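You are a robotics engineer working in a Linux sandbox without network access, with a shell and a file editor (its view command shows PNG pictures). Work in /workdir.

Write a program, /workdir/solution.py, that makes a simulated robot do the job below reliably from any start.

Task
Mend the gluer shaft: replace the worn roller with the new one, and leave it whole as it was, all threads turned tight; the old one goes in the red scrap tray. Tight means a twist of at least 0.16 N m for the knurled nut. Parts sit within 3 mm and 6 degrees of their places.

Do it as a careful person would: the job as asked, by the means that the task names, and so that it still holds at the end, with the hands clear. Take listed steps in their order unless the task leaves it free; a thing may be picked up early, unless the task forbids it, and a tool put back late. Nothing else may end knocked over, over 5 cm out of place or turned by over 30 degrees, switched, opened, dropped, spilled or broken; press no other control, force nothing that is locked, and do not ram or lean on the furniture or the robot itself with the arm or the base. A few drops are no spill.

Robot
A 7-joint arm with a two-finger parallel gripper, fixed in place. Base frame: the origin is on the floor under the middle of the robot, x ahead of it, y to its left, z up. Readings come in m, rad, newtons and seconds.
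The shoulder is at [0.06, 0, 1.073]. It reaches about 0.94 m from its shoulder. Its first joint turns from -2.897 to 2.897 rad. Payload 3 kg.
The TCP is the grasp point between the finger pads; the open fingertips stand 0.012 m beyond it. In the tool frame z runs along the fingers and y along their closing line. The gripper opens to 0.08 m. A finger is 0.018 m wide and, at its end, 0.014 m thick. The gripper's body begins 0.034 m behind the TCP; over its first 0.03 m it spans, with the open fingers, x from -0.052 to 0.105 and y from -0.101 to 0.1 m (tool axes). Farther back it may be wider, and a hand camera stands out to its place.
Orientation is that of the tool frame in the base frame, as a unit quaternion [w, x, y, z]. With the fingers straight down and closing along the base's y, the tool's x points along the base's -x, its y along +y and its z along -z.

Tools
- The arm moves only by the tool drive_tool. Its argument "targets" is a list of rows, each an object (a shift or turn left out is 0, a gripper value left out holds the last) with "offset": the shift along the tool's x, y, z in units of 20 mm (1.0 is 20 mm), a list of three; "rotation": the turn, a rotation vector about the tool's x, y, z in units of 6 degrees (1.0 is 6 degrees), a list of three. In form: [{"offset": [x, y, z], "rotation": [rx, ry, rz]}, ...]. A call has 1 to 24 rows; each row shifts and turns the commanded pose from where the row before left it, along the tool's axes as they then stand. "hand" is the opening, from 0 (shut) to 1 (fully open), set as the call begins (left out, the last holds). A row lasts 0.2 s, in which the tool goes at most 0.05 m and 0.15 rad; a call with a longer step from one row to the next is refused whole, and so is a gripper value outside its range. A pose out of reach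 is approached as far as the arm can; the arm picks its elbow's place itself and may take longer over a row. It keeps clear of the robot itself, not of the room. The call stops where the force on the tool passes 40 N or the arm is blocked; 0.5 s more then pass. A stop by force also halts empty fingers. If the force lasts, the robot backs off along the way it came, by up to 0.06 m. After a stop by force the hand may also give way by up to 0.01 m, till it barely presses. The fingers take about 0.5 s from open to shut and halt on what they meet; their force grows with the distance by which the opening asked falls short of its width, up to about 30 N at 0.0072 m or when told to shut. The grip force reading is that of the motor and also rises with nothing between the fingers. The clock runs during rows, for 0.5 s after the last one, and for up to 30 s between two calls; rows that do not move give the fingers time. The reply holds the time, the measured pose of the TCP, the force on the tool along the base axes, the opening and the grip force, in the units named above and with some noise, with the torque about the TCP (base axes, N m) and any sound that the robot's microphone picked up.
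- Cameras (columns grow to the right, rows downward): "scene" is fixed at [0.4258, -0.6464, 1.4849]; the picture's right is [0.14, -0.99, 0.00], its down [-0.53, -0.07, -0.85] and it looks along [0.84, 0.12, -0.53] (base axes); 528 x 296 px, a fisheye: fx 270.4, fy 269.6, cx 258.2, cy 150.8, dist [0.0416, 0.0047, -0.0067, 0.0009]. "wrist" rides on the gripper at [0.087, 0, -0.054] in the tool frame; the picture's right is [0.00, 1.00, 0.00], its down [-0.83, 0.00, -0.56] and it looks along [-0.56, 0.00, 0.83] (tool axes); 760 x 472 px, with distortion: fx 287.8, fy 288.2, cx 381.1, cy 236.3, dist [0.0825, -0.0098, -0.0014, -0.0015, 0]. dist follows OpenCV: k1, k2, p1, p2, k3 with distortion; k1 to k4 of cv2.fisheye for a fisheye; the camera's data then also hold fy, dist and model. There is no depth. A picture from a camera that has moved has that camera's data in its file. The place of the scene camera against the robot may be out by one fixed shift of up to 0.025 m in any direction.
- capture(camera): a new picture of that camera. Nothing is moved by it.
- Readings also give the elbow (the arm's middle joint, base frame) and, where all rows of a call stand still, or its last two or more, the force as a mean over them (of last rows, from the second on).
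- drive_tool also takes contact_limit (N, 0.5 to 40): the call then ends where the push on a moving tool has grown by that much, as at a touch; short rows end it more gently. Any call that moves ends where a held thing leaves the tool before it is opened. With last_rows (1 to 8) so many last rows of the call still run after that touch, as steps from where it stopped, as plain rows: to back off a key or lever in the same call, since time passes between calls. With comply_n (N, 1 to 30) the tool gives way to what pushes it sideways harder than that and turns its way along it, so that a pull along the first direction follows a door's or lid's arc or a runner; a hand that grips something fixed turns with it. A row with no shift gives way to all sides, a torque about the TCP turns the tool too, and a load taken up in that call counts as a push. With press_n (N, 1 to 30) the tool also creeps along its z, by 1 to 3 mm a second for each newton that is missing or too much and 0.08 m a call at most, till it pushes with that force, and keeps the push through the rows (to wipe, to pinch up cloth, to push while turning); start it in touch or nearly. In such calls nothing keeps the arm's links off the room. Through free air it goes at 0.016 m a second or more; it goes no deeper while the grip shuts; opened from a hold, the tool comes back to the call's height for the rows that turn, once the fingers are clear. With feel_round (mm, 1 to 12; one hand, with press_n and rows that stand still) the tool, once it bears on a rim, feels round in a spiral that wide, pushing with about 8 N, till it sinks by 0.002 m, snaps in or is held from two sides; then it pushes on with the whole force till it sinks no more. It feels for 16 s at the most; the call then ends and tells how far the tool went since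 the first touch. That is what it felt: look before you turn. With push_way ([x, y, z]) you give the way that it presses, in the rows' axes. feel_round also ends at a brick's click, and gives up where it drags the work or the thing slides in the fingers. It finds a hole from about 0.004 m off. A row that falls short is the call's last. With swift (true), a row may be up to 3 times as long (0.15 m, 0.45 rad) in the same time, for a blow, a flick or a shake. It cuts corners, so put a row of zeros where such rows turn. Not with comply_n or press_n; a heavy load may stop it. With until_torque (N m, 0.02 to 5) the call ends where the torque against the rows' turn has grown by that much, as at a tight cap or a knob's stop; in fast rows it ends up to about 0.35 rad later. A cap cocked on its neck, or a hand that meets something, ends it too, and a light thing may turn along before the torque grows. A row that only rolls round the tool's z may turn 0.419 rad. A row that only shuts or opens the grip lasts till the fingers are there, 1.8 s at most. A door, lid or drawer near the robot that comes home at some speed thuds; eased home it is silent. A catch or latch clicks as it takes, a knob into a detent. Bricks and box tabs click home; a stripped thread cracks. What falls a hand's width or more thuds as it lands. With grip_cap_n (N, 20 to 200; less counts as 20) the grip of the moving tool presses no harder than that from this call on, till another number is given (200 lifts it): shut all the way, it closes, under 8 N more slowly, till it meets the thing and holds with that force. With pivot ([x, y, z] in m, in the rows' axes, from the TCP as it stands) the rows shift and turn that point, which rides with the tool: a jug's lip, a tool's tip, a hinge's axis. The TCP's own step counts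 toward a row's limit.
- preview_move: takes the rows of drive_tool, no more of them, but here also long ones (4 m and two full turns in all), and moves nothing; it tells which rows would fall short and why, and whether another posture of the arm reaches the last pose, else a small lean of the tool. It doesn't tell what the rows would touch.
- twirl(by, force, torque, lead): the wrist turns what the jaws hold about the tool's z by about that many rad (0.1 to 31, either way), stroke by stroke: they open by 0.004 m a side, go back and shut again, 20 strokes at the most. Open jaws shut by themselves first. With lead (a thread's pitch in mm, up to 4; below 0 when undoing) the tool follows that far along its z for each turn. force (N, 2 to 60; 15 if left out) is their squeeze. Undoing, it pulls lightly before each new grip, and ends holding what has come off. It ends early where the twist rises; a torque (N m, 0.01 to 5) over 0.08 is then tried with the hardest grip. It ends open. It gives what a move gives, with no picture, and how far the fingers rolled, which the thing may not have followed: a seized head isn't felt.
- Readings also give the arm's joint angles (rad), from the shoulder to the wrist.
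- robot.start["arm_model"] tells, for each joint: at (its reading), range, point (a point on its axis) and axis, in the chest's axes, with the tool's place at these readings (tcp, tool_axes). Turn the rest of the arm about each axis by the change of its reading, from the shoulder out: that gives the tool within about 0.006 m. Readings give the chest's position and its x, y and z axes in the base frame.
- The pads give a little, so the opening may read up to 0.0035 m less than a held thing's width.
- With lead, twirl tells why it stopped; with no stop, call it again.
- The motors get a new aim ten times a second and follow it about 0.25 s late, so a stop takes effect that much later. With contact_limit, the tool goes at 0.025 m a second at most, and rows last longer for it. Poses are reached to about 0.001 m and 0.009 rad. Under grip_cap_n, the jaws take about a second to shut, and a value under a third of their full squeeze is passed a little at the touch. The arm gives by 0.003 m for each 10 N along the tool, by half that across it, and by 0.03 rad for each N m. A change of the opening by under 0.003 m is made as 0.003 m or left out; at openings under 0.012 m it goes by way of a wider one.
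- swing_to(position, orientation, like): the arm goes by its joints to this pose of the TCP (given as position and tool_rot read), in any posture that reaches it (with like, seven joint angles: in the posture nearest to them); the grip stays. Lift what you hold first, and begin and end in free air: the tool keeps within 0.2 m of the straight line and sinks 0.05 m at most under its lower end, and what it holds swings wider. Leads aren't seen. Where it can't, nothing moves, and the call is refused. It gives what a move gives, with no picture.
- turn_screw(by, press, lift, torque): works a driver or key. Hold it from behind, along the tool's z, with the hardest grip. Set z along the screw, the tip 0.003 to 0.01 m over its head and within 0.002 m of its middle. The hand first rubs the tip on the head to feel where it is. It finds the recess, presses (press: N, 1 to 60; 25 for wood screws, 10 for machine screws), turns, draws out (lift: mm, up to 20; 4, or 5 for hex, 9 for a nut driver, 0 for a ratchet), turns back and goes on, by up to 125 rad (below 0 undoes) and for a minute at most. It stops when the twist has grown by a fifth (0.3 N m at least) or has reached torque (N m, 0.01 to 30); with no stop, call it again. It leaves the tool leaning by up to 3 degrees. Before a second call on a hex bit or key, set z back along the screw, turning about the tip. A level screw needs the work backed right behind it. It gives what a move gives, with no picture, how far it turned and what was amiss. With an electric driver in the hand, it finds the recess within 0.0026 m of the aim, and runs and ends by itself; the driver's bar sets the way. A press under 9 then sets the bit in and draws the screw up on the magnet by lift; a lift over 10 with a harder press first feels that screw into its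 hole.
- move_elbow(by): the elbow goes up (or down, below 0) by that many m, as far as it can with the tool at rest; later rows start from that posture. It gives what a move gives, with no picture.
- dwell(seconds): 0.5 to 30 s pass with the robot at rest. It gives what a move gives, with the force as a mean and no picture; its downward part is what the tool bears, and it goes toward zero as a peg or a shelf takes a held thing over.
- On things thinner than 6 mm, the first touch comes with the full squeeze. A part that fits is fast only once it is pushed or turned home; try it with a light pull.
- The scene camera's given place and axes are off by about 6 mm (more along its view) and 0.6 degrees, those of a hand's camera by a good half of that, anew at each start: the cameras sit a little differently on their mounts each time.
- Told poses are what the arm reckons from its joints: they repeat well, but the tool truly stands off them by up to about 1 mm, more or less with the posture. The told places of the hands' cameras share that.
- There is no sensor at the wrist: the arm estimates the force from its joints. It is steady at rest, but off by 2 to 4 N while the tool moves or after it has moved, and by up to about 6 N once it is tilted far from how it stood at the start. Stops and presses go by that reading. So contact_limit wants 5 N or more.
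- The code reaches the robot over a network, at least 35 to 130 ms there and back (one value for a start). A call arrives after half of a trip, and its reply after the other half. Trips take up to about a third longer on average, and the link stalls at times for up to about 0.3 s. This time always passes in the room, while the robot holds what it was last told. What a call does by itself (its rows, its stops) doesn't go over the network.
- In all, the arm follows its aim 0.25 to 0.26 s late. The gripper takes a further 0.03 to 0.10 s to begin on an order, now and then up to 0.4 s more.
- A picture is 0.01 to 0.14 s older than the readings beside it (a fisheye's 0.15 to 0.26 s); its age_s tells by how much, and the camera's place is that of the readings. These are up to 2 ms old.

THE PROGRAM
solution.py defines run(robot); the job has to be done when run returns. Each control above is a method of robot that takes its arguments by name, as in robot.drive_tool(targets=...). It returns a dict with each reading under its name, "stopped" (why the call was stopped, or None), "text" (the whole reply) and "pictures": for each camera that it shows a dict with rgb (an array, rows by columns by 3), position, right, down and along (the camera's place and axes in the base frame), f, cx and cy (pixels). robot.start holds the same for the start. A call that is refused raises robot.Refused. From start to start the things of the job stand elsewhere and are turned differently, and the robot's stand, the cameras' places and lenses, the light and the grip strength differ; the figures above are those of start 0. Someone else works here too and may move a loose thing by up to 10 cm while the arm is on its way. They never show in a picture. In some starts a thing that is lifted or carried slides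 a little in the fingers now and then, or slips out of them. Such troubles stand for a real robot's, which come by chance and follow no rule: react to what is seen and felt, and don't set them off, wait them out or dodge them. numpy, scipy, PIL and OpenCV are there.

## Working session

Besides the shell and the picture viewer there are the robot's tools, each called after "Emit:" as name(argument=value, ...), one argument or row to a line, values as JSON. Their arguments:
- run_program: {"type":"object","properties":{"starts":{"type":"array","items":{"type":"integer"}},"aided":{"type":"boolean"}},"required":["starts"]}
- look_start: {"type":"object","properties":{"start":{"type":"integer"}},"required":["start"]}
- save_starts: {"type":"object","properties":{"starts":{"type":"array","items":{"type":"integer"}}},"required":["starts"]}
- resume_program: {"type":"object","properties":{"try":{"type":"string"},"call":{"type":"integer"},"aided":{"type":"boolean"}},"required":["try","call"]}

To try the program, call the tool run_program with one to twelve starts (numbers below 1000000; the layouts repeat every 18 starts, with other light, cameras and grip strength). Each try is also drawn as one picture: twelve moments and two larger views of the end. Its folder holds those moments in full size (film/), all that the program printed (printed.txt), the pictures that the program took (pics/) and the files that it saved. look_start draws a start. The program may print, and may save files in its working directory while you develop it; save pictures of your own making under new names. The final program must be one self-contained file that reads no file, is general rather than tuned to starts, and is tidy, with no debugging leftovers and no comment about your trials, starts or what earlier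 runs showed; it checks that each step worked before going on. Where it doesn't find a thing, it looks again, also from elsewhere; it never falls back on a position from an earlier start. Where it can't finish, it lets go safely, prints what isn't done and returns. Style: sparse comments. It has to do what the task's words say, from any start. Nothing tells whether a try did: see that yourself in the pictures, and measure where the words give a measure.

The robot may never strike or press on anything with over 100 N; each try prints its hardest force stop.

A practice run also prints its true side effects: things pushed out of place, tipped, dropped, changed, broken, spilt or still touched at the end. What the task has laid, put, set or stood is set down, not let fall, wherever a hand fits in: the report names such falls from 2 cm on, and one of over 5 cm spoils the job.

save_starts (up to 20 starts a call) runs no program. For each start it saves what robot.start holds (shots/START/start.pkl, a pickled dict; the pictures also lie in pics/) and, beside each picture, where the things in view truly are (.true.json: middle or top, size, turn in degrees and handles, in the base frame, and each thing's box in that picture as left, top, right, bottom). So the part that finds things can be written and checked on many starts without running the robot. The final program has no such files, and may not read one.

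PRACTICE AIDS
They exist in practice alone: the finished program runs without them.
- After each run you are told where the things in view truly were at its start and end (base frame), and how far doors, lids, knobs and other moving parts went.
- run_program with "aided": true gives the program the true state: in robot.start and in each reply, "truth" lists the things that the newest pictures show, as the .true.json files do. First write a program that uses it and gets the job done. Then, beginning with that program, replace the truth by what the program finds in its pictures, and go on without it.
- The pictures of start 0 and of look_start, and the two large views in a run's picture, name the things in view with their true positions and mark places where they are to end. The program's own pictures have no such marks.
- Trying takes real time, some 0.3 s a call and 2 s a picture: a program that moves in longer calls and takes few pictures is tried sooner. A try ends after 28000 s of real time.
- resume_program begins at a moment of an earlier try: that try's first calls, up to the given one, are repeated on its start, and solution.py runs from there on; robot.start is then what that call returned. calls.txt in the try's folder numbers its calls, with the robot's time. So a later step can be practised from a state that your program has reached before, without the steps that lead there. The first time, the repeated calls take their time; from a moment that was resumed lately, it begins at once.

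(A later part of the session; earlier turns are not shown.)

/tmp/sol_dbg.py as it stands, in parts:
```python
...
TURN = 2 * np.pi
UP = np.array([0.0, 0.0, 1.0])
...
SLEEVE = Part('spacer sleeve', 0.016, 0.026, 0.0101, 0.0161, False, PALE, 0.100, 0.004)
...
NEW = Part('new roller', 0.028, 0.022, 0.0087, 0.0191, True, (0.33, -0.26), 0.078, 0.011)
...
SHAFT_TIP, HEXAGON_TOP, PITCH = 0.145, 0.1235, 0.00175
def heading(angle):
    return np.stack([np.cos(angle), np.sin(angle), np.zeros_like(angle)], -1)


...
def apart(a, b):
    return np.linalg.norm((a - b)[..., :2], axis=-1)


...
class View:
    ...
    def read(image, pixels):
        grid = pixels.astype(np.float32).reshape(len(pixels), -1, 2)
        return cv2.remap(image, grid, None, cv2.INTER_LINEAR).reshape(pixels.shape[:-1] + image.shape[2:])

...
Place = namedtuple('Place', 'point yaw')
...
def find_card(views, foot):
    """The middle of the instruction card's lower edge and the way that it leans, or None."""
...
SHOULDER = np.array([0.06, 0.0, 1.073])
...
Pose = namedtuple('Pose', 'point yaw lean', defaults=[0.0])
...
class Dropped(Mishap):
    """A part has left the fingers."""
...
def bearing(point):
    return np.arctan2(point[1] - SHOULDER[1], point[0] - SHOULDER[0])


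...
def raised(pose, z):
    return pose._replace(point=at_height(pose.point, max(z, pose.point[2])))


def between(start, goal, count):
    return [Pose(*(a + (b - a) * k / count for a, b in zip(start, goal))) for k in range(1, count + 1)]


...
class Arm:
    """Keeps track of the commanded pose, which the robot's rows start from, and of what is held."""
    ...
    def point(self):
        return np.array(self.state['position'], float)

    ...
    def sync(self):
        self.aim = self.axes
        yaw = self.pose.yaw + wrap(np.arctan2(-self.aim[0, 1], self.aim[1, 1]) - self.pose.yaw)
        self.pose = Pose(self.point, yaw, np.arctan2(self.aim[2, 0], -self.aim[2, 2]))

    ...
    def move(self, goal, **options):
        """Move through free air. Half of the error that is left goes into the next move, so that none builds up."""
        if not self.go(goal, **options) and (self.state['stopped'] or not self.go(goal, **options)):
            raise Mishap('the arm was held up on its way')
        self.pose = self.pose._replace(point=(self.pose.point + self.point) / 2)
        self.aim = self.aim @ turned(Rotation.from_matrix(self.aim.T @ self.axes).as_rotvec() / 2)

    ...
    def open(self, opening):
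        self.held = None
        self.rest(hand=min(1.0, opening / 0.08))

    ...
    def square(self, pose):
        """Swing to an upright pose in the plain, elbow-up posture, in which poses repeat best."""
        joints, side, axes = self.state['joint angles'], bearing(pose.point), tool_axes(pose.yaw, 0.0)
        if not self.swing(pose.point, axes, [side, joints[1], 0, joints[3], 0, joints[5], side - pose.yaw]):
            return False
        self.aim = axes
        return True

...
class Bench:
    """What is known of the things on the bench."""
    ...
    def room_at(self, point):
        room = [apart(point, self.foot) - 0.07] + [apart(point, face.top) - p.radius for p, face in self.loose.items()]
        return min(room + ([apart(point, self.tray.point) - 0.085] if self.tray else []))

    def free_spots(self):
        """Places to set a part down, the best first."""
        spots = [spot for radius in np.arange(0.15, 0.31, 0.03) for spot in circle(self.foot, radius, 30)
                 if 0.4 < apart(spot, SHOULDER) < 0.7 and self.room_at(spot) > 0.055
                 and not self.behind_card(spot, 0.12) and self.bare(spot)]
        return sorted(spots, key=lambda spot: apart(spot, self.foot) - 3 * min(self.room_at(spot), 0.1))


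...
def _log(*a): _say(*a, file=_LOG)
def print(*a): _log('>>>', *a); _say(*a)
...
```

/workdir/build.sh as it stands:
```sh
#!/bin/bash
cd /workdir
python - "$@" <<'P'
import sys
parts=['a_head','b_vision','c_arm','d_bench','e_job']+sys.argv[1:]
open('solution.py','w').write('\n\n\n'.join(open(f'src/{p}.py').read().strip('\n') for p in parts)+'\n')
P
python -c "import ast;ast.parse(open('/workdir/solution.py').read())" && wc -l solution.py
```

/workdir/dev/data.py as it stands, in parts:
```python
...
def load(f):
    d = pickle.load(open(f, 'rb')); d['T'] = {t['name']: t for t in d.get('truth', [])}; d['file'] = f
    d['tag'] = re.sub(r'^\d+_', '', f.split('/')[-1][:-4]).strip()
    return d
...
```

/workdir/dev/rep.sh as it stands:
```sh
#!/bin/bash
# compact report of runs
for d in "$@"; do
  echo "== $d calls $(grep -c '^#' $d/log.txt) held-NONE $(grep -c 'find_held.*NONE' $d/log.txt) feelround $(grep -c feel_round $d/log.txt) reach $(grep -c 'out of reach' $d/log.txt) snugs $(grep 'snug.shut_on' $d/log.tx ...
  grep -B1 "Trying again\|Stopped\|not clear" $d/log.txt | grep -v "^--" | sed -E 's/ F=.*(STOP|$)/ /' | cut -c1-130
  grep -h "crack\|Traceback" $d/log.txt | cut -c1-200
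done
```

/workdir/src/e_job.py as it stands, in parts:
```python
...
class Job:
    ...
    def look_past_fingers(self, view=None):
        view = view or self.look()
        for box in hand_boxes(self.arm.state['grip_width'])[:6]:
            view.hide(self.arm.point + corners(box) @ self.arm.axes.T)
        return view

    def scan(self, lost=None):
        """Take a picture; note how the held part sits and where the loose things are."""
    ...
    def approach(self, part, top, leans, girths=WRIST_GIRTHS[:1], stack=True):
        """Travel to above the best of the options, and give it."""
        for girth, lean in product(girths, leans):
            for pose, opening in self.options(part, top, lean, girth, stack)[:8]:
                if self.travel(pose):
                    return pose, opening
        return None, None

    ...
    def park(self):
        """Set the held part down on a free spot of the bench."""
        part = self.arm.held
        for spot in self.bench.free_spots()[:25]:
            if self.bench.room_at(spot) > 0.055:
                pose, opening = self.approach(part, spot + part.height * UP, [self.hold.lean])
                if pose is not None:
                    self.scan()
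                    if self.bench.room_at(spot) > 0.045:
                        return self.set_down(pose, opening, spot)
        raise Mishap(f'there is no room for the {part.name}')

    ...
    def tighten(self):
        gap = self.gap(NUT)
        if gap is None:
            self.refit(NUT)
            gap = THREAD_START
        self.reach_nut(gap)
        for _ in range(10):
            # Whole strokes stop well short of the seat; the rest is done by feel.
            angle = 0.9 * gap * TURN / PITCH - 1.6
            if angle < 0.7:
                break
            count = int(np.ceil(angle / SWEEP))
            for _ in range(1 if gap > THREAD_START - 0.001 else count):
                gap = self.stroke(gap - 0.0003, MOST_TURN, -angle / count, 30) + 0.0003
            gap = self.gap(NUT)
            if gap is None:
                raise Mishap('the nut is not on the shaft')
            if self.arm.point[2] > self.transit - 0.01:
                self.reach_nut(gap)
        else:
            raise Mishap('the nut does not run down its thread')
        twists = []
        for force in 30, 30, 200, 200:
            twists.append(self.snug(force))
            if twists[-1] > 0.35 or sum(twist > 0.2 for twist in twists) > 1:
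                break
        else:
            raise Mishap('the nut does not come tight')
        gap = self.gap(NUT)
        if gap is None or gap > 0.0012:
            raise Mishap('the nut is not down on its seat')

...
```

Emit:
run_program(
  starts=[2000,2001,2002,2003,2004,2005,2006,2007,2008,2009,2010,2011],
)

```text
start 2000: the program ran to its end; ended at 406 s after 279 calls; force stops 0; side effects: none; picture: runs/044_start2000/film.png
truly, at the start (base frame, m): belt roller middle [0.675, 0.05, 0.793], turned -90.0 degrees; new roller middle [0.601, -0.075, 0.751], turned -86.0 degrees; long spacer sleeve middle [0.675, 0.05, 0.853], turned -90.0 degrees; knurled nut middle [0.675, 0.05, 0.874], turned -90.0 degrees; worn roller middle [0.675, 0.05, 0.829], turned -90.0 degrees; red scrap tray top [0.76, -0.13, 0.744], turned -90.0 degrees
truly, at the end (base frame, m): belt roller middle [0.675, 0.05, 0.793], turned -90.0 degrees; new roller middle [0.675, 0.05, 0.829], turned -90.0 degrees; long spacer sleeve middle [0.675, 0.05, 0.853], turned -98.0 degrees; knurled nut middle [0.675, 0.05, 0.874], turned 41.0 degrees; worn roller middle [0.76, -0.13, 0.755], turned -54.0 degrees; red scrap tray top [0.76, -0.13, 0.744], turned -90.0 degrees; scrap tray middle [0.76, -0.13, 0.752], turned -90.0 degrees; leaflet middle [0.994, 0.044, 0.873], turned -80.0 degrees
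The new roller is on the shaft, the nut is tight and the worn roller is in the scrap tray.

start 2001: the program ran to its end; ended at 406 s after 253 calls; force stops 0; side effects: none; picture: runs/044_start2001/film.png
truly, at the start (base frame, m): shaft collar middle [0.725, 0.0, 0.776], turned -90.0 degrees; belt roller middle [0.725, 0.0, 0.793], turned -90.0 degrees; short spacer sleeve middle [0.725, 0.0, 0.811], turned -90.0 degrees; new roller middle [0.578, -0.173, 0.751], turned 67.0 degrees; long spacer sleeve middle [0.725, 0.0, 0.853], turned -90.0 degrees; knurled nut middle [0.725, 0.0, 0.874], turned -90.0 degrees; worn roller middle [0.725, 0.0, 0.829], turned -90.0 degrees; red scrap tray top [0.779, -0.155, 0.744], turned 102.0 degrees
truly, at the end (base frame, m): shaft collar middle [0.725, 0.0, 0.776], turned -90.0 degrees; belt roller middle [0.725, 0.0, 0.793], turned -90.0 degrees; new roller middle [0.725, 0.0, 0.829], turned 89.0 degrees; long spacer sleeve middle [0.726, 0.0, 0.853], turned -90.0 degrees; knurled nut middle [0.725, 0.0, 0.874], turned 41.0 degrees; worn roller middle [0.78, -0.155, 0.755], turned -51.0 degrees; red scrap tray top [0.779, -0.155, 0.744], turned 102.0 degrees; scrap tray middle [0.779, -0.155, 0.752], turned 102.0 degrees; leaflet middle [0.993, -0.003, 0.873], turned -94.0 degrees
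The new roller is on the shaft, the nut is tight and the worn roller is in the scrap tray.

start 2002: the program ran to its end; ended at 417 s after 273 calls; force stops 0; side effects: none; picture: runs/044_start2002/film.png
truly, at the start (base frame, m): belt roller middle [0.0, 0.575, 0.793], turned 0.0 degrees; new roller middle [0.023, 0.492, 0.751], turned 96.0 degrees; knurled nut middle [0.0, 0.575, 0.874], turned 0.0 degrees; worn roller middle [0.0, 0.575, 0.829], turned 0.0 degrees; red scrap tray top [0.155, 0.551, 0.744], turned -114.0 degrees
truly, at the end (base frame, m): shaft collar middle [0.0, 0.575, 0.776], turned 0.0 degrees; belt roller middle [0.0, 0.575, 0.793], turned 0.0 degrees; new roller middle [0.0, 0.575, 0.829], turned 60.0 degrees; long spacer sleeve middle [0.0, 0.576, 0.853], turned 0.0 degrees; knurled nut middle [0.0, 0.575, 0.874], turned 123.0 degrees; worn roller middle [0.155, 0.552, 0.755], turned 118.0 degrees; red scrap tray top [0.155, 0.551, 0.744], turned -114.0 degrees; scrap tray middle [0.155, 0.551, 0.752], turned -114.0 degrees; leaflet middle [-0.06, 0.805, 0.873], turned -15.0 degrees
The new roller is on the shaft, the nut is tight and the worn roller is in the scrap tray.

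start 2003: the program ran to its end; ended at 447 s after 295 calls; force stops 0; side effects: none; picture: runs/044_start2003/film.png
truly, at the start (base frame, m): belt roller middle [0.15, 0.725, 0.793], turned 0.0 degrees; new roller middle [0.303, 0.766, 0.751], turned 139.0 degrees; long spacer sleeve middle [0.15, 0.725, 0.853], turned 0.0 degrees; knurled nut middle [0.15, 0.725, 0.874], turned 0.0 degrees; worn roller middle [0.15, 0.725, 0.829], turned 0.0 degrees; red scrap tray top [0.247, 0.629, 0.744], turned 69.0 degrees
truly, at the end (base frame, m): shaft collar middle [0.15, 0.725, 0.776], turned 0.0 degrees; belt roller middle [0.15, 0.725, 0.793], turned 0.0 degrees; short spacer sleeve middle [0.15, 0.725, 0.811], turned 0.0 degrees; new roller middle [0.15, 0.725, 0.829], turned 180.0 degrees; long spacer sleeve middle [0.15, 0.725, 0.853], turned 1.0 degrees; knurled nut middle [0.15, 0.725, 0.874], turned 60.0 degrees; worn roller middle [0.246, 0.628, 0.755], turned 145.0 degrees; red scrap tray top [0.247, 0.629, 0.744], turned 69.0 degrees; scrap tray middle [0.247, 0.629, 0.752], turned 69.0 degrees
Trying again: the knurled nut slipped out of the fingers.
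The new roller is on the shaft, the nut is tight and the worn roller is in the scrap tray.

start 2004: the program ran to its end; ended at 426 s after 292 calls; force stops 0; side effects: none; picture: runs/044_start2004/film.png
truly, at the start (base frame, m): shaft collar middle [0.477, 0.548, 0.776], turned -45.0 degrees; belt roller middle [0.477, 0.548, 0.793], turned -45.0 degrees; short spacer sleeve middle [0.477, 0.548, 0.811], turned -45.0 degrees; new roller middle [0.584, 0.375, 0.751], turned -58.0 degrees; long spacer sleeve middle [0.477, 0.548, 0.853], turned -45.0 degrees; knurled nut middle [0.477, 0.548, 0.874], turned -45.0 degrees; worn roller middle [0.477, 0.548, 0.829], turned -45.0 degrees; red scrap tray top [0.664, 0.481, 0.744], turned -45.0 degrees
truly, at the end (base frame, m): shaft collar middle [0.477, 0.548, 0.776], turned -45.0 degrees; belt roller middle [0.477, 0.549, 0.793], turned -45.0 degrees; short spacer sleeve middle [0.477, 0.548, 0.811], turned -45.0 degrees; new roller middle [0.477, 0.548, 0.829], turned -45.0 degrees; long spacer sleeve middle [0.478, 0.548, 0.853], turned -46.0 degrees; knurled nut middle [0.477, 0.548, 0.874], turned 67.0 degrees; worn roller middle [0.663, 0.481, 0.755], turned -28.0 degrees; red scrap tray top [0.664, 0.481, 0.744], turned -45.0 degrees; scrap tray middle [0.664, 0.481, 0.752], turned -45.0 degrees; leaflet middle [0.763, 0.777, 0.873], turned -38.0 degrees
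Trying again: the knurled nut slipped out of the fingers.
Trying again: the knurled nut slipped out of the fingers.
The new roller is on the shaft, the nut is tight and the worn roller is in the scrap tray.

start 2005: the program ran to its end; ended at 525 s after 334 calls; force stops 0; side effects: none; picture: runs/044_start2005/film.png
truly, at the start (base frame, m): shaft collar middle [0.583, 0.583, 0.776], turned -45.0 degrees; belt roller middle [0.583, 0.583, 0.793], turned -45.0 degrees; short spacer sleeve middle [0.583, 0.583, 0.811], turned -45.0 degrees; new roller middle [0.555, 0.485, 0.751], turned -30.0 degrees; long spacer sleeve middle [0.583, 0.583, 0.853], turned -45.0 degrees; knurled nut middle [0.583, 0.583, 0.874], turned -45.0 degrees; worn roller middle [0.583, 0.583, 0.829], turned -45.0 degrees; red scrap tray top [0.677, 0.41, 0.744], turned -6.0 degrees
truly, at the end (base frame, m): shaft collar middle [0.583, 0.583, 0.776], turned -45.0 degrees; belt roller middle [0.583, 0.583, 0.793], turned -45.0 degrees; short spacer sleeve middle [0.583, 0.583, 0.811], turned -45.0 degrees; new roller middle [0.583, 0.584, 0.829], turned -105.0 degrees; long spacer sleeve middle [0.584, 0.584, 0.853], turned -45.0 degrees; knurled nut middle [0.583, 0.583, 0.874], turned 70.0 degrees; worn roller middle [0.678, 0.411, 0.755], turned -42.0 degrees; red scrap tray top [0.678, 0.41, 0.744], turned -5.0 degrees; scrap tray middle [0.678, 0.41, 0.752], turned -5.0 degrees
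Trying again: the new roller slipped out of the fingers.
Trying again: the nut does not run down its thread.
The new roller is on the shaft, the nut is tight and the worn roller is in the scrap tray.

start 2006: the program ran to its end; ended at 389 s after 254 calls; force stops 0; side effects: none; picture: runs/044_start2006/film.png
truly, at the start (base frame, m): shaft collar middle [0.477, 0.548, 0.776], turned -45.0 degrees; belt roller middle [0.477, 0.548, 0.793], turned -45.0 degrees; short spacer sleeve middle [0.477, 0.548, 0.811], turned -45.0 degrees; new roller middle [0.457, 0.417, 0.751], turned -82.0 degrees; long spacer sleeve middle [0.477, 0.548, 0.853], turned -45.0 degrees; knurled nut middle [0.477, 0.548, 0.874], turned -45.0 degrees; worn roller middle [0.477, 0.548, 0.829], turned -45.0 degrees; red scrap tray top [0.665, 0.481, 0.744], turned -45.0 degrees
truly, at the end (base frame, m): belt roller middle [0.477, 0.548, 0.793], turned -45.0 degrees; new roller middle [0.477, 0.548, 0.829], turned -105.0 degrees; long spacer sleeve middle [0.477, 0.549, 0.853], turned -46.0 degrees; knurled nut middle [0.477, 0.548, 0.874], turned 74.0 degrees; worn roller middle [0.665, 0.483, 0.755], turned -28.0 degrees; red scrap tray top [0.664, 0.481, 0.744], turned -45.0 degrees; scrap tray middle [0.664, 0.481, 0.752], turned -45.0 degrees; leaflet middle [0.674, 0.727, 0.873], turned -45.0 degrees
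The new roller is on the shaft, the nut is tight and the worn roller is in the scrap tray.

start 2007: the program ran to its end; ended at 349 s after 218 calls; force stops 0; side effects: none; picture: runs/044_start2007/film.png
truly, at the start (base frame, m): shaft collar middle [0.625, 0.25, 0.776], turned -90.0 degrees; belt roller middle [0.625, 0.25, 0.793], turned -90.0 degrees; short spacer sleeve middle [0.625, 0.25, 0.811], turned -90.0 degrees; new roller middle [0.6, -0.032, 0.751], turned -168.0 degrees; long spacer sleeve middle [0.625, 0.25, 0.853], turned -90.0 degrees; knurled nut middle [0.625, 0.25, 0.874], turned -90.0 degrees; worn roller middle [0.625, 0.25, 0.829], turned -90.0 degrees; red scrap tray top [0.516, 0.163, 0.744], turned -165.0 degrees
truly, at the end (base frame, m): belt roller middle [0.625, 0.25, 0.793], turned -90.0 degrees; new roller middle [0.625, 0.25, 0.829], turned -150.0 degrees; long spacer sleeve middle [0.625, 0.25, 0.853], turned -90.0 degrees; knurled nut middle [0.618, 0.301, 0.757], turned 1.0 degrees; worn roller middle [0.516, 0.164, 0.755], turned -135.0 degrees; red scrap tray top [0.516, 0.163, 0.744], turned -165.0 degrees; scrap tray middle [0.516, 0.163, 0.752], turned -165.0 degrees; leaflet middle [0.885, 0.285, 0.873], turned -73.0 degrees
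Trying again: the knurled nut slipped out of the fingers.
Trying again: there is no room for the knurled nut.
Trying again: there is no room for the knurled nut.
Trying again: there is no room for the knurled nut.
Trying again: there is no room for the knurled nut.
Trying again: there is no room for the knurled nut.
Trying again: there is no room for the knurled nut.
Trying again: there is no room for the knurled nut.
Trying again: there is no room for the knurled nut.
Stopped: there is no room for the knurled nut. Not done: put back the nut, tighten the nut, see that the worn roller is in the tray.

start 2008: the program ran to its end; ended at 423 s after 268 calls; force stops 0; side effects: none; picture: runs/044_start2008/film.png
truly, at the start (base frame, m): belt roller middle [0.406, 0.548, 0.793], turned -45.0 degrees; new roller middle [0.575, 0.588, 0.751], turned 100.0 degrees; long spacer sleeve middle [0.406, 0.548, 0.853], turned -45.0 degrees; knurled nut middle [0.406, 0.548, 0.874], turned -45.0 degrees; worn roller middle [0.406, 0.548, 0.829], turned -45.0 degrees; red scrap tray top [0.544, 0.349, 0.744], turned -41.0 degrees
truly, at the end (base frame, m): shaft collar middle [0.406, 0.548, 0.776], turned -45.0 degrees; belt roller middle [0.406, 0.548, 0.793], turned -45.0 degrees; short spacer sleeve middle [0.406, 0.548, 0.811], turned -45.0 degrees; new roller middle [0.406, 0.548, 0.829], turned 135.0 degrees; long spacer sleeve middle [0.407, 0.549, 0.853], turned -46.0 degrees; knurled nut middle [0.406, 0.548, 0.874], turned 71.0 degrees; worn roller middle [0.542, 0.348, 0.755], turned -25.0 degrees; red scrap tray top [0.543, 0.35, 0.744], turned -41.0 degrees; scrap tray middle [0.543, 0.35, 0.752], turned -41.0 degrees
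The new roller is on the shaft, the nut is tight and the worn roller is in the scrap tray.

start 2009: the program ran to its end; ended at 467 s after 314 calls; force stops 0; side effects: none; picture: runs/044_start2009/film.png
truly, at the start (base frame, m): shaft collar middle [0.477, 0.477, 0.776], turned -45.0 degrees; belt roller middle [0.477, 0.477, 0.793], turned -45.0 degrees; short spacer sleeve middle [0.477, 0.477, 0.811], turned -45.0 degrees; new roller middle [0.343, 0.436, 0.751], turned -72.0 degrees; long spacer sleeve middle [0.477, 0.477, 0.853], turned -45.0 degrees; knurled nut middle [0.477, 0.477, 0.874], turned -45.0 degrees; worn roller middle [0.477, 0.477, 0.829], turned -45.0 degrees; red scrap tray top [0.626, 0.368, 0.744], turned -155.0 degrees
truly, at the end (base frame, m): belt roller middle [0.477, 0.477, 0.793], turned -45.0 degrees; new roller middle [0.478, 0.477, 0.829], turned -105.0 degrees; long spacer sleeve middle [0.478, 0.477, 0.853], turned -45.0 degrees; knurled nut middle [0.477, 0.477, 0.874], turned -1.0 degrees; worn roller middle [0.626, 0.369, 0.755], turned -12.0 degrees; red scrap tray top [0.626, 0.368, 0.744], turned -155.0 degrees; scrap tray middle [0.626, 0.368, 0.752], turned -155.0 degrees; leaflet middle [0.752, 0.646, 0.873], turned -38.0 degrees
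The new roller is on the shaft, the nut is tight and the worn roller is in the scrap tray.

start 2010: the program ran to its end; ended at 397 s after 260 calls; force stops 0; side effects: none; picture: runs/044_start2010/film.png
truly, at the start (base frame, m): shaft collar middle [0.689, 0.336, 0.776], turned -45.0 degrees; belt roller middle [0.689, 0.336, 0.793], turned -45.0 degrees; short spacer sleeve middle [0.689, 0.336, 0.811], turned -45.0 degrees; new roller middle [0.799, 0.161, 0.751], turned 114.0 degrees; long spacer sleeve middle [0.689, 0.336, 0.853], turned -45.0 degrees; knurled nut middle [0.689, 0.336, 0.874], turned -45.0 degrees; worn roller middle [0.689, 0.336, 0.829], turned -45.0 degrees; red scrap tray top [0.877, 0.269, 0.744], turned -45.0 degrees
truly, at the end (base frame, m): belt roller middle [0.689, 0.336, 0.793], turned -45.0 degrees; new roller middle [0.689, 0.336, 0.829], turned 135.0 degrees; long spacer sleeve middle [0.69, 0.336, 0.853], turned -47.0 degrees; knurled nut middle [0.689, 0.336, 0.874], turned 78.0 degrees; worn roller middle [0.878, 0.267, 0.755], turned -3.0 degrees; red scrap tray top [0.877, 0.269, 0.744], turned -45.0 degrees; scrap tray middle [0.877, 0.269, 0.752], turned -45.0 degrees; leaflet middle [0.952, 0.528, 0.873], turned -56.0 degrees
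The new roller is on the shaft, the nut is tight and the worn roller is in the scrap tray.

start 2011: the program ran to its end; ended at 415 s after 275 calls; force stops 0; side effects: none; picture: runs/044_start2011/film.png
truly, at the start (base frame, m): shaft collar middle [0.725, 0.0, 0.776], turned -90.0 degrees; belt roller middle [0.725, 0.0, 0.793], turned -90.0 degrees; short spacer sleeve middle [0.725, 0.0, 0.811], turned -90.0 degrees; new roller middle [0.614, -0.088, 0.751], turned -39.0 degrees; long spacer sleeve middle [0.725, 0.0, 0.853], turned -90.0 degrees; knurled nut middle [0.725, 0.0, 0.874], turned -90.0 degrees; worn roller middle [0.725, 0.0, 0.829], turned -90.0 degrees; red scrap tray top [0.81, -0.18, 0.744], turned -90.0 degrees
truly, at the end (base frame, m): belt roller middle [0.725, 0.0, 0.793], turned -90.0 degrees; new roller middle [0.725, 0.0, 0.829], turned -30.0 degrees; long spacer sleeve middle [0.726, 0.0, 0.853], turned -90.0 degrees; knurled nut middle [0.725, 0.0, 0.874], turned 43.0 degrees; worn roller middle [0.81, -0.181, 0.755], turned -62.0 degrees; red scrap tray top [0.81, -0.18, 0.744], turned -90.0 degrees; scrap tray middle [0.81, -0.18, 0.752], turned -90.0 degrees; leaflet middle [1.078, -0.12, 0.873], turned -96.0 degrees
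The new roller is on the shaft, the nut is tight and the worn roller is in the scrap tray.
```

```bash
cd /workdir; ./build.sh z_debug
```

```text
1466 solution.py
```

Emit:
run_program(
  starts=[2007,2005],
  aided=true,
)

```text
start 2007: the program ran to its end; ended at 448 s after 298 calls; force stops 0; side effects: none; picture: runs/045_start2007/film.png
truly, at the start (base frame, m): shaft collar middle [0.625, 0.25, 0.776], turned -90.0 degrees; belt roller middle [0.625, 0.25, 0.793], turned -90.0 degrees; short spacer sleeve middle [0.625, 0.25, 0.811], turned -90.0 degrees; new roller middle [0.6, -0.032, 0.751], turned -168.0 degrees; long spacer sleeve middle [0.625, 0.25, 0.853], turned -90.0 degrees; knurled nut middle [0.625, 0.25, 0.874], turned -90.0 degrees; worn roller middle [0.625, 0.25, 0.829], turned -90.0 degrees; red scrap tray top [0.516, 0.163, 0.744], turned -165.0 degrees
truly, at the end (base frame, m): shaft collar middle [0.625, 0.25, 0.776], turned -90.0 degrees; belt roller middle [0.625, 0.25, 0.793], turned -90.0 degrees; short spacer sleeve middle [0.625, 0.25, 0.811], turned -90.0 degrees; new roller middle [0.625, 0.25, 0.829], turned -150.0 degrees; long spacer sleeve middle [0.626, 0.25, 0.853], turned -89.0 degrees; knurled nut middle [0.625, 0.25, 0.874], turned 34.0 degrees; worn roller middle [0.516, 0.164, 0.755], turned -135.0 degrees; red scrap tray top [0.516, 0.163, 0.744], turned -165.0 degrees; scrap tray middle [0.516, 0.163, 0.752], turned -165.0 degrees
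Trying again: the nut does not run down its thread.
The new roller is on the shaft, the nut is tight and the worn roller is in the scrap tray.

start 2005: the program ran to its end; ended at 449 s after 280 calls; force stops 0; side effects: none; picture: runs/045_start2005/film.png
truly, at the start (base frame, m): shaft collar middle [0.583, 0.583, 0.776], turned -45.0 degrees; belt roller middle [0.583, 0.583, 0.793], turned -45.0 degrees; short spacer sleeve middle [0.583, 0.583, 0.811], turned -45.0 degrees; new roller middle [0.555, 0.485, 0.751], turned -30.0 degrees; long spacer sleeve middle [0.583, 0.583, 0.853], turned -45.0 degrees; knurled nut middle [0.583, 0.583, 0.874], turned -45.0 degrees; worn roller middle [0.583, 0.583, 0.829], turned -45.0 degrees; red scrap tray top [0.677, 0.41, 0.744], turned -6.0 degrees
truly, at the end (base frame, m): shaft collar middle [0.583, 0.583, 0.776], turned -45.0 degrees; belt roller middle [0.583, 0.583, 0.793], turned -45.0 degrees; short spacer sleeve middle [0.583, 0.583, 0.811], turned -45.0 degrees; new roller middle [0.583, 0.583, 0.829], turned -45.0 degrees; long spacer sleeve middle [0.583, 0.584, 0.853], turned -46.0 degrees; knurled nut middle [0.583, 0.583, 0.874], turned 65.0 degrees; worn roller middle [0.678, 0.41, 0.755], turned -39.0 degrees; red scrap tray top [0.678, 0.41, 0.744], turned -6.0 degrees; scrap tray middle [0.678, 0.41, 0.752], turned -6.0 degrees
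Trying again: the knurled nut slipped out of the fingers.
The new roller is on the shaft, the nut is tight and the worn roller is in the scrap tray.
```

View /workdir/runs/044_start2007/film.png

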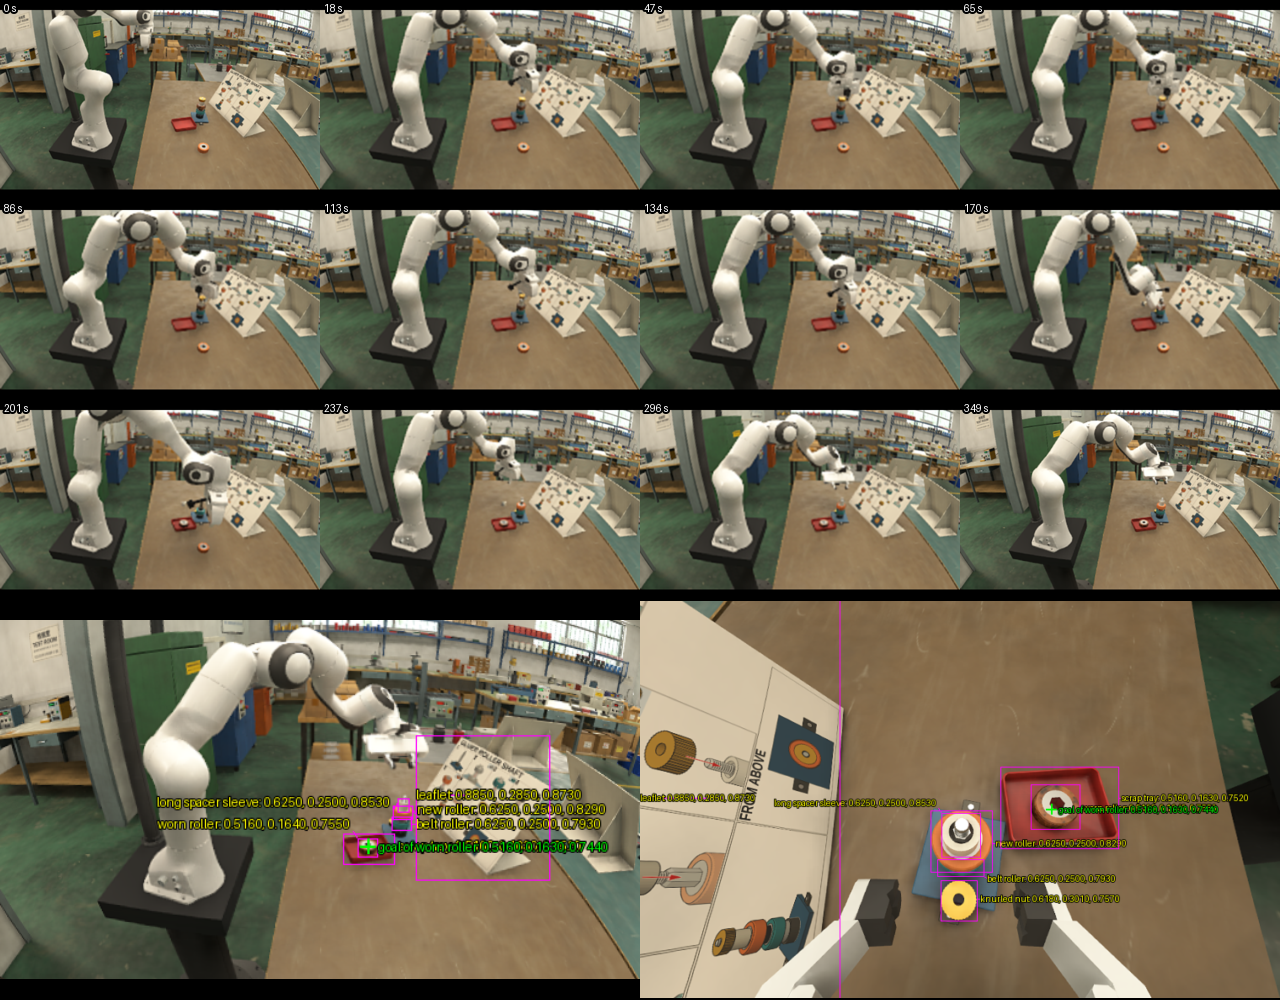

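```bash
cd /workdir; sed -n '168,220p' runs/044_start2007/calls.txt | awk '{printf "%s %s %s; ", $1,$2,$4}'; echo; ls runs/044_start2007/pics | tail -8; python - <<'P'
import json,glob,numpy as np
for f in sorted(glob.glob('/workdir/runs/044_start2007/pics/*wrist.json'))[-7:]:
    d=json.load(open(f)); print(f[-16:],np.round(d['position'],3),np.round(d['right'],2),np.round(d['along'],2))
P
grep "find_card\|calibrate" runs/045_start2007/log.txt | cut -c1-200; grep "find_on_shaft\|Trying" runs/045_start2007/log.txt | tail -22 | cut -c1-110
```

```text
168 264.6 drive_tool; 169 264.7 preview_move; 170 267.7 drive_tool; 171 268.5 drive_tool; 172 268.6 capture; 173 270.3 drive_tool; 174 270.4 capture; 175 272.2 drive_tool; 176 273.2 drive_tool; 177 273.3 preview_move; 178 276.2 drive_tool; 179 276.3 capture; 180 278.1 preview_move; 181 281.1 drive_tool; 182 282.4 drive_tool; 183 282.5 capture; 184 284.2 drive_tool; 185 284.2 capture; 186 286.1 drive_tool; 187 287.1 drive_tool; 188 287.2 preview_move; 189 290.2 drive_tool; 190 290.2 capture; 191 291.9 preview_move; 192 295.0 drive_tool; 193 296.3 drive_tool; 194 296.4 capture; 195 298.1 drive_tool; 196 298.1 capture; 197 300.0 drive_tool; 198 301.0 drive_tool; 199 301.1 preview_move; 200 304.1 drive_tool; 201 304.2 capture; 202 306.1 preview_move; 203 309.9 drive_tool; 204 310.9 drive_tool; 205 311.0 capture; 206 313.4 drive_tool; 207 313.5 capture; 208 318.5 drive_tool; 209 320.1 drive_tool; 210 320.9 drive_tool; 211 321.9 drive_tool; 212 323.7 drive_tool; 213 332.6 drive_tool; 214 338.0 drive_tool; 215 343.4 drive_tool; 216 346.4 drive_tool; 217 347.7 drive_tool; 218 349.3 drive_tool; 
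230_wrist.json
230_wrist.png
235_wrist.json
235_wrist.png
239_wrist.json
239_wrist.png
242_wrist.json
242_wrist.png
s/218_wrist.json [0.618 0.298 0.906] [-0.98 -0.19 -0.  ] [ 0.08 -0.38 -0.92]
s/223_wrist.json [0.488 0.227 1.043] [-0.47  0.88  0.  ] [ 0.5   0.26 -0.83]
s/228_wrist.json [0.62  0.288 1.031] [-0.98 -0.19  0.  ] [ 0.05 -0.29 -0.95]
s/230_wrist.json [0.619 0.289 0.906] [-0.98 -0.19 -0.  ] [ 0.06 -0.29 -0.95]
s/235_wrist.json [0.488 0.226 1.043] [-0.47  0.88  0.01] [ 0.5   0.27 -0.83]
s/239_wrist.json [0.618 0.297 1.031] [-0.98 -0.19  0.  ] [ 0.07 -0.39 -0.92]
s/242_wrist.json [0.617 0.299 0.906] [-0.98 -0.19  0.  ] [ 0.07 -0.39 -0.92]
      calibrate (array([0.6245, 0.25  , 0.747 ]), np.float64(1.5700648213683044), array([ 0.0017,  0.002 , -0.0041, -0.0109, -0.0013, -0.001 ]), np.float64(0.8498896247240618)) true [0.625, 0.25, 0.79
      calibrate (array([0.6245, 0.2501, 0.7395]), np.float64(1.5704034774403053), array([ 0.0018, -0.0023,  0.0021, -0.0111, -0.0016, -0.001 ]), np.float64(0.827433628318584)) true [0.625, 0.25, 0.793
      find_card Place(point=array([0.7835, 0.2941, 0.7395]), yaw=np.float64(0.27)) (0.6s)
      find_on_shaft knurled nut gap 0.13 true [0.625, 0.25, 0.874] -90.0 (0.0s)
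      find_on_shaft knurled nut gap 10.93 true [0.625, 0.25, 0.884] 36.0 (0.0s)
      find_on_shaft spacer sleeve gap 0.31 true [0.625, 0.25, 0.853] -90.0 (0.3s)
      find_on_shaft worn roller gap 0.28 true [0.625, 0.25, 0.829] -90.0 (0.3s)
      find_on_shaft new roller gap 0.09 true [0.625, 0.25, 0.829] -150.0 (0.3s)
      find_on_shaft spacer sleeve gap 0.35 true [0.626, 0.25, 0.853] -89.0 (0.3s)
      find_on_shaft knurled nut gap 10.98 true [0.625, 0.25, 0.884] 36.0 (0.0s)
      find_on_shaft knurled nut gap 10.92 true [0.625, 0.25, 0.884] 36.0 (0.0s)
      find_on_shaft knurled nut gap 9.9 true [0.625, 0.25, 0.883] 120.0 (0.1s)
      find_on_shaft knurled nut gap 8.51 true [0.625, 0.25, 0.882] -128.0 (0.0s)
      find_on_shaft knurled nut gap 1.18 true [0.625, 0.25, 0.875] -170.0 (0.0s)
      find_on_shaft knurled nut gap 0.89 true [0.625, 0.25, 0.874] 62.0 (0.0s)
      find_on_shaft knurled nut gap 0.71 true [0.625, 0.25, 0.874] 34.0 (0.0s)
      find_on_shaft knurled nut gap 0.86 true [0.625, 0.25, 0.874] 34.0 (0.0s)
      find_on_shaft knurled nut gap 0.87 true [0.625, 0.25, 0.874] 34.0 (0.0s)
      find_on_shaft knurled nut gap 0.9 true [0.625, 0.25, 0.874] 34.0 (0.0s)
      find_on_shaft knurled nut gap 0.75 true [0.625, 0.25, 0.874] 34.0 (0.0s)
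      find_on_shaft knurled nut gap 0.73 true [0.625, 0.25, 0.874] 34.0 (0.0s)
>>> Trying again: the nut does not run down its thread.
      find_on_shaft knurled nut gap 0.48 true [0.625, 0.25, 0.874] 34.0 (0.0s)
      find_on_shaft knurled nut gap 0.67 true [0.625, 0.25, 0.874] 34.0 (0.0s)
```

```bash
cd /workdir; python - <<'P'
p='src/e_job.py'; s=open(p).read()
s=s.replace("""        part = self.arm.held
        for spot in self.bench.free_spots()[:25]:
            if self.bench.room_at(spot) > 0.055:
                pose, opening = self.approach(part, spot + part.height * UP, [self.hold.lean])
""","""        part, leans = self.arm.held, [self.hold.lean, 0.8 * self.hold.lean]
        for spot in self.bench.free_spots()[:25]:
            if self.bench.room_at(spot) > 0.055:
                pose, opening = self.approach(part, spot + part.height * UP, leans)
""")
s=s.replace("angle = 0.9 * gap * TURN / PITCH - 1.6","angle = 0.9 * gap * TURN / PITCH - 2.8")
s=s.replace("for force in 30, 30, 200, 200:","for force in 30, 30, 30, 200, 200:")
s=s.replace("if gap is None or gap > 0.0012:","if gap is None or gap > 0.002:")
open(p,'w').write(s)
P
cat > src/z_exp.py <<'P'
_ji = Job.__init__
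def _ji2(self, robot):
    _ji(self, robot)
    def pre():
        arm = self.arm
        arm.open(0.08); arm.move(raised(arm.pose, 1.0))
        foot = np.array([0.6245, 0.2501, 0.7395]); side = bearing(foot)
        self.mount = np.array([0.0018, -0.0023, 0.0021, -0.0111, -0.0016, -0.001])
        arm.square(Pose(SHOULDER + 0.45 * heading(side) + 0.08 * UP, side))
        views = [self.look_past_fingers()]; self.wood = views[0].wood
        arm.move(Pose(foot - 0.12 * heading(side) + 0.38 * UP, side, 0.25)); views.append(self.look_past_fingers())
        self.bench = Bench(Place(foot, 1.5704), find_card(views, foot), views); self.bench.fitted = [NEW, SLEEVE]
        self.transit, self.lowest = foot[2] + SHAFT_TIP + 0.045, foot[2] + SHAFT_TIP - 0.032
        for v in views: self.bench.scan(v)
    self.todo = [('pre', pre)] + self.todo[6:]
Job.__init__ = _ji2
P
./build.sh z_debug z_exp
```

```text
1484 solution.py
```

Emit:
resume_program(
  try="044_start2007",
  call=176,
  aided=true,
)

```text
start 2007: the program ran to its end; ended at 498 s after 156 calls; force stops 0; side effects: none; picture: runs/046_start2007/film.png
truly, at the start (base frame, m): shaft collar middle [0.625, 0.25, 0.776], turned -90.0 degrees; belt roller middle [0.625, 0.25, 0.793], turned -90.0 degrees; short spacer sleeve middle [0.625, 0.25, 0.811], turned -90.0 degrees; new roller middle [0.6, -0.032, 0.751], turned -168.0 degrees; long spacer sleeve middle [0.625, 0.25, 0.853], turned -90.0 degrees; knurled nut middle [0.625, 0.25, 0.874], turned -90.0 degrees; worn roller middle [0.625, 0.25, 0.829], turned -90.0 degrees; red scrap tray top [0.516, 0.163, 0.744], turned -165.0 degrees
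truly, at the end (base frame, m): shaft collar middle [0.625, 0.25, 0.776], turned -90.0 degrees; belt roller middle [0.625, 0.25, 0.793], turned -90.0 degrees; short spacer sleeve middle [0.625, 0.25, 0.811], turned -90.0 degrees; new roller middle [0.625, 0.25, 0.829], turned -150.0 degrees; long spacer sleeve middle [0.625, 0.25, 0.853], turned -90.0 degrees; knurled nut middle [0.625, 0.25, 0.874], turned 45.0 degrees; worn roller middle [0.516, 0.164, 0.755], turned -135.0 degrees; red scrap tray top [0.516, 0.163, 0.744], turned -165.0 degrees; scrap tray middle [0.516, 0.163, 0.752], turned -165.0 degrees
Trying again: the knurled nut slipped out of the fingers.
The new roller is on the shaft, the nut is tight and the worn roller is in the scrap tray.
```

```bash
cd /workdir; d=$(ls -d runs/* | tail -1); dev/rep.sh $d; grep "^ *approach\|find_standing knurled\|find_held\|find_lying\|find_on_shaft" $d/log.txt | cut -c1-150
```

```text
== runs/046_start2007 calls 142 held-NONE 0 feelround 0 reach 0 snugs 1 gaps 0.74
#59 356.8 refit.fetch.park.set_down.feel n=18 {'contact_limit': 7} p=[0.5287, 0.4063, 0.7703] 
>>> Trying again: the knurled nut slipped out of the fingers.
      find_standing knurled nut [0.6266 0.2998 0.7535] share 0.37 err [  8.6   4.8 -10.5] yaw -0.0 truetilt 0 (0.2s)
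      find_standing knurled nut [0.6182 0.2941 0.7635] share 0.38 err [ 0.2 -0.9 -0.5] yaw -0.0 truetilt 0 (0.0s)
      approach knurled nut [0.6182 0.2941 0.7635] turn 1.27 lean 1.0 open 0.06 room 0.0027 spare 0.065
      find_standing knurled nut [0.6182 0.2957 0.7535] share 0.31 err [  0.2   0.7 -10.5] yaw -0.0 truetilt 0 (0.1s)
      find_standing knurled nut [0.6181 0.2956 0.7635] share 0.33 err [ 0.1  0.6 -0.5] yaw -0.0 truetilt 0 (0.1s)
      find_standing knurled nut [0.6225 0.2971 0.7535] share 0.54 err [  4.5   2.1 -10.5] yaw -0.0 truetilt 0 (0.3s)
      find_standing knurled nut [0.6179 0.2947 0.7635] share 0.53 err [-0.1 -0.3 -0.5] yaw -0.0 truetilt 0 (0.1s)
      approach knurled nut [0.6179 0.2947 0.7635] turn 1.27 lean 1.0 open 0.06 room 0.0029 spare 0.065
      find_standing knurled nut [0.6181 0.2958 0.7535] share 0.43 err [  0.1   0.8 -10.5] yaw -0.0 truetilt 0 (0.1s)
      find_standing knurled nut [0.618  0.2956 0.7635] share 0.45 err [ 0.   0.6 -0.5] yaw -0.0 truetilt 0 (0.1s)
      find_standing knurled nut [0.6223 0.2971 0.7535] share 0.55 err [  4.3   2.1 -10.5] yaw -0.0 truetilt 0 (0.3s)
      find_standing knurled nut [0.6177 0.2947 0.7635] share 0.51 err [-0.3 -0.3 -0.5] yaw -0.0 truetilt 0 (0.1s)
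      approach knurled nut [0.6177 0.2947 0.7635] turn 1.27 lean 1.0 open 0.06 room 0.0029 spare 0.065
      find_standing knurled nut [0.618  0.2954 0.7535] share 0.36 err [  0.    0.4 -10.5] yaw -0.0 truetilt 0 (0.1s)
      find_standing knurled nut [0.6179 0.2954 0.7635] share 0.37 err [-0.1  0.4 -0.5] yaw -0.0 truetilt 0 (0.0s)
      find_standing knurled nut [0.6224 0.2971 0.7535] share 0.53 err [  4.4   2.1 -10.5] yaw -0.0 truetilt 0 (0.2s)
      find_standing knurled nut [0.6177 0.2945 0.7635] share 0.50 err [-0.3 -0.5 -0.5] yaw -0.0 truetilt 0 (0.1s)
      approach knurled nut [0.6177 0.2945 0.7635] turn 1.27 lean 1.0 open 0.06 room 0.0029 spare 0.065
      find_standing knurled nut [0.6184 0.2957 0.7535] share 0.35 err [  0.4   0.7 -10.5] yaw -0.0 truetilt 0 (0.1s)
      find_standing knurled nut [0.6183 0.2955 0.7635] share 0.40 err [ 0.3  0.5 -0.5] yaw -0.0 truetilt 0 (0.0s)
      approach knurled nut [0.5345 0.406  0.7535] turn 2.35 lean 0.8 open 0.06 room 0.0707 spare 0.225
      find_held knurled nut [0.5345 0.406  0.9291] tilt [-0.4 11.5] share 0.82 err [0.5 0.  1.1] yaw -0.0 truetilt 11 (0.2s)
      find_standing knurled nut [0.5346 0.4069 0.7535] share 0.67 err [-0.4 -0.1 -0.5] yaw 0.0 truetilt 0 (0.3s)
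      approach knurled nut [0.5346 0.4069 0.7535] turn 0.02 lean 0.0 open 0.06 room 0.0405 spare 0.163
      find_standing knurled nut [0.5342 0.4071 0.7535] share 0.76 err [-0.8  0.1 -0.5] yaw 0.0 truetilt 0 (0.2s)
      find_standing knurled nut [0.534  0.4069 0.7539] share 0.87 err [-1.  -0.1 -0.1] yaw -0.0 truetilt 0 (0.2s)
      find_held knurled nut [0.6245 0.2497 0.9314] tilt [ 0.1 -0.2] share 0.87 err [-0.5 -0.3  0.4] yaw 0.0 truetilt 0 (0.2s)
      find_on_shaft knurled nut gap 10.92 true [0.625, 0.25, 0.884] 46.0 (0.1s)
      find_on_shaft knurled nut gap 10.87 true [0.625, 0.25, 0.884] 46.0 (0.0s)
      find_on_shaft knurled nut gap 9.55 true [0.625, 0.25, 0.883] 143.0 (0.1s)
      find_on_shaft knurled nut gap 8.27 true [0.625, 0.25, 0.882] -126.0 (0.1s)
      find_on_shaft knurled nut gap 1.49 true [0.625, 0.25, 0.875] -57.0 (0.1s)
      find_on_shaft knurled nut gap 1.55 true [0.625, 0.25, 0.874] -174.0 (0.0s)
      find_on_shaft knurled nut gap 0.74 true [0.625, 0.25, 0.874] 60.0 (0.0s)
      find_on_shaft knurled nut gap 0.74 true [0.625, 0.25, 0.874] 45.0 (0.0s)
```

```bash
cd /workdir; cat > src/z_drop.py <<'P'
_go = Arm.go
_R = []
def _go2(self, goal, step=0.04, turn=0.14, **options):
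    if not _R: _R.extend([np.random.default_rng(int(abs(self.robot.start['pictures']['wrist']['rgb'][::7, ::7].sum())) + _SEED), 0])
    rng = _R[0]
    far = np.linalg.norm(goal.point - self.pose.point)
    if self.held and _R[1] < 4 and far > 0.015 and rng.random() < (0.3 if far > 0.08 and abs(goal.point[2] - self.pose.point[2]) < 0.02 else 0.08):
        _R[1] += 1
        k = int(rng.integers(0, 10)); mid = between(self.pose, goal, 10)[k]
        if not _go(self, mid, step, turn, **options): return False
        part, self.held = self.held, None
        _log('INJECT', part.name, self.point, 'lean', round(self.pose.lean, 2), 'foot dist', round(float(apart(self.point, _J[0].bench.foot)), 3))
        end = between(mid, goal, 2)[0] if k < 9 and abs(goal.point[2] - mid.point[2]) < 0.02 else mid
        _go(self, end, step, turn, hand=min(1.0, (2 * part.radius + 0.006) / 0.08))
        self.sync()
        raise Dropped(f'the {part.name} slipped out of the fingers (injected)')
    return _go(self, goal, step, turn, **options)
Arm.go = _go2
_SEED = 0
P
./build.sh z_debug z_drop
```

```text
1487 solution.py
```

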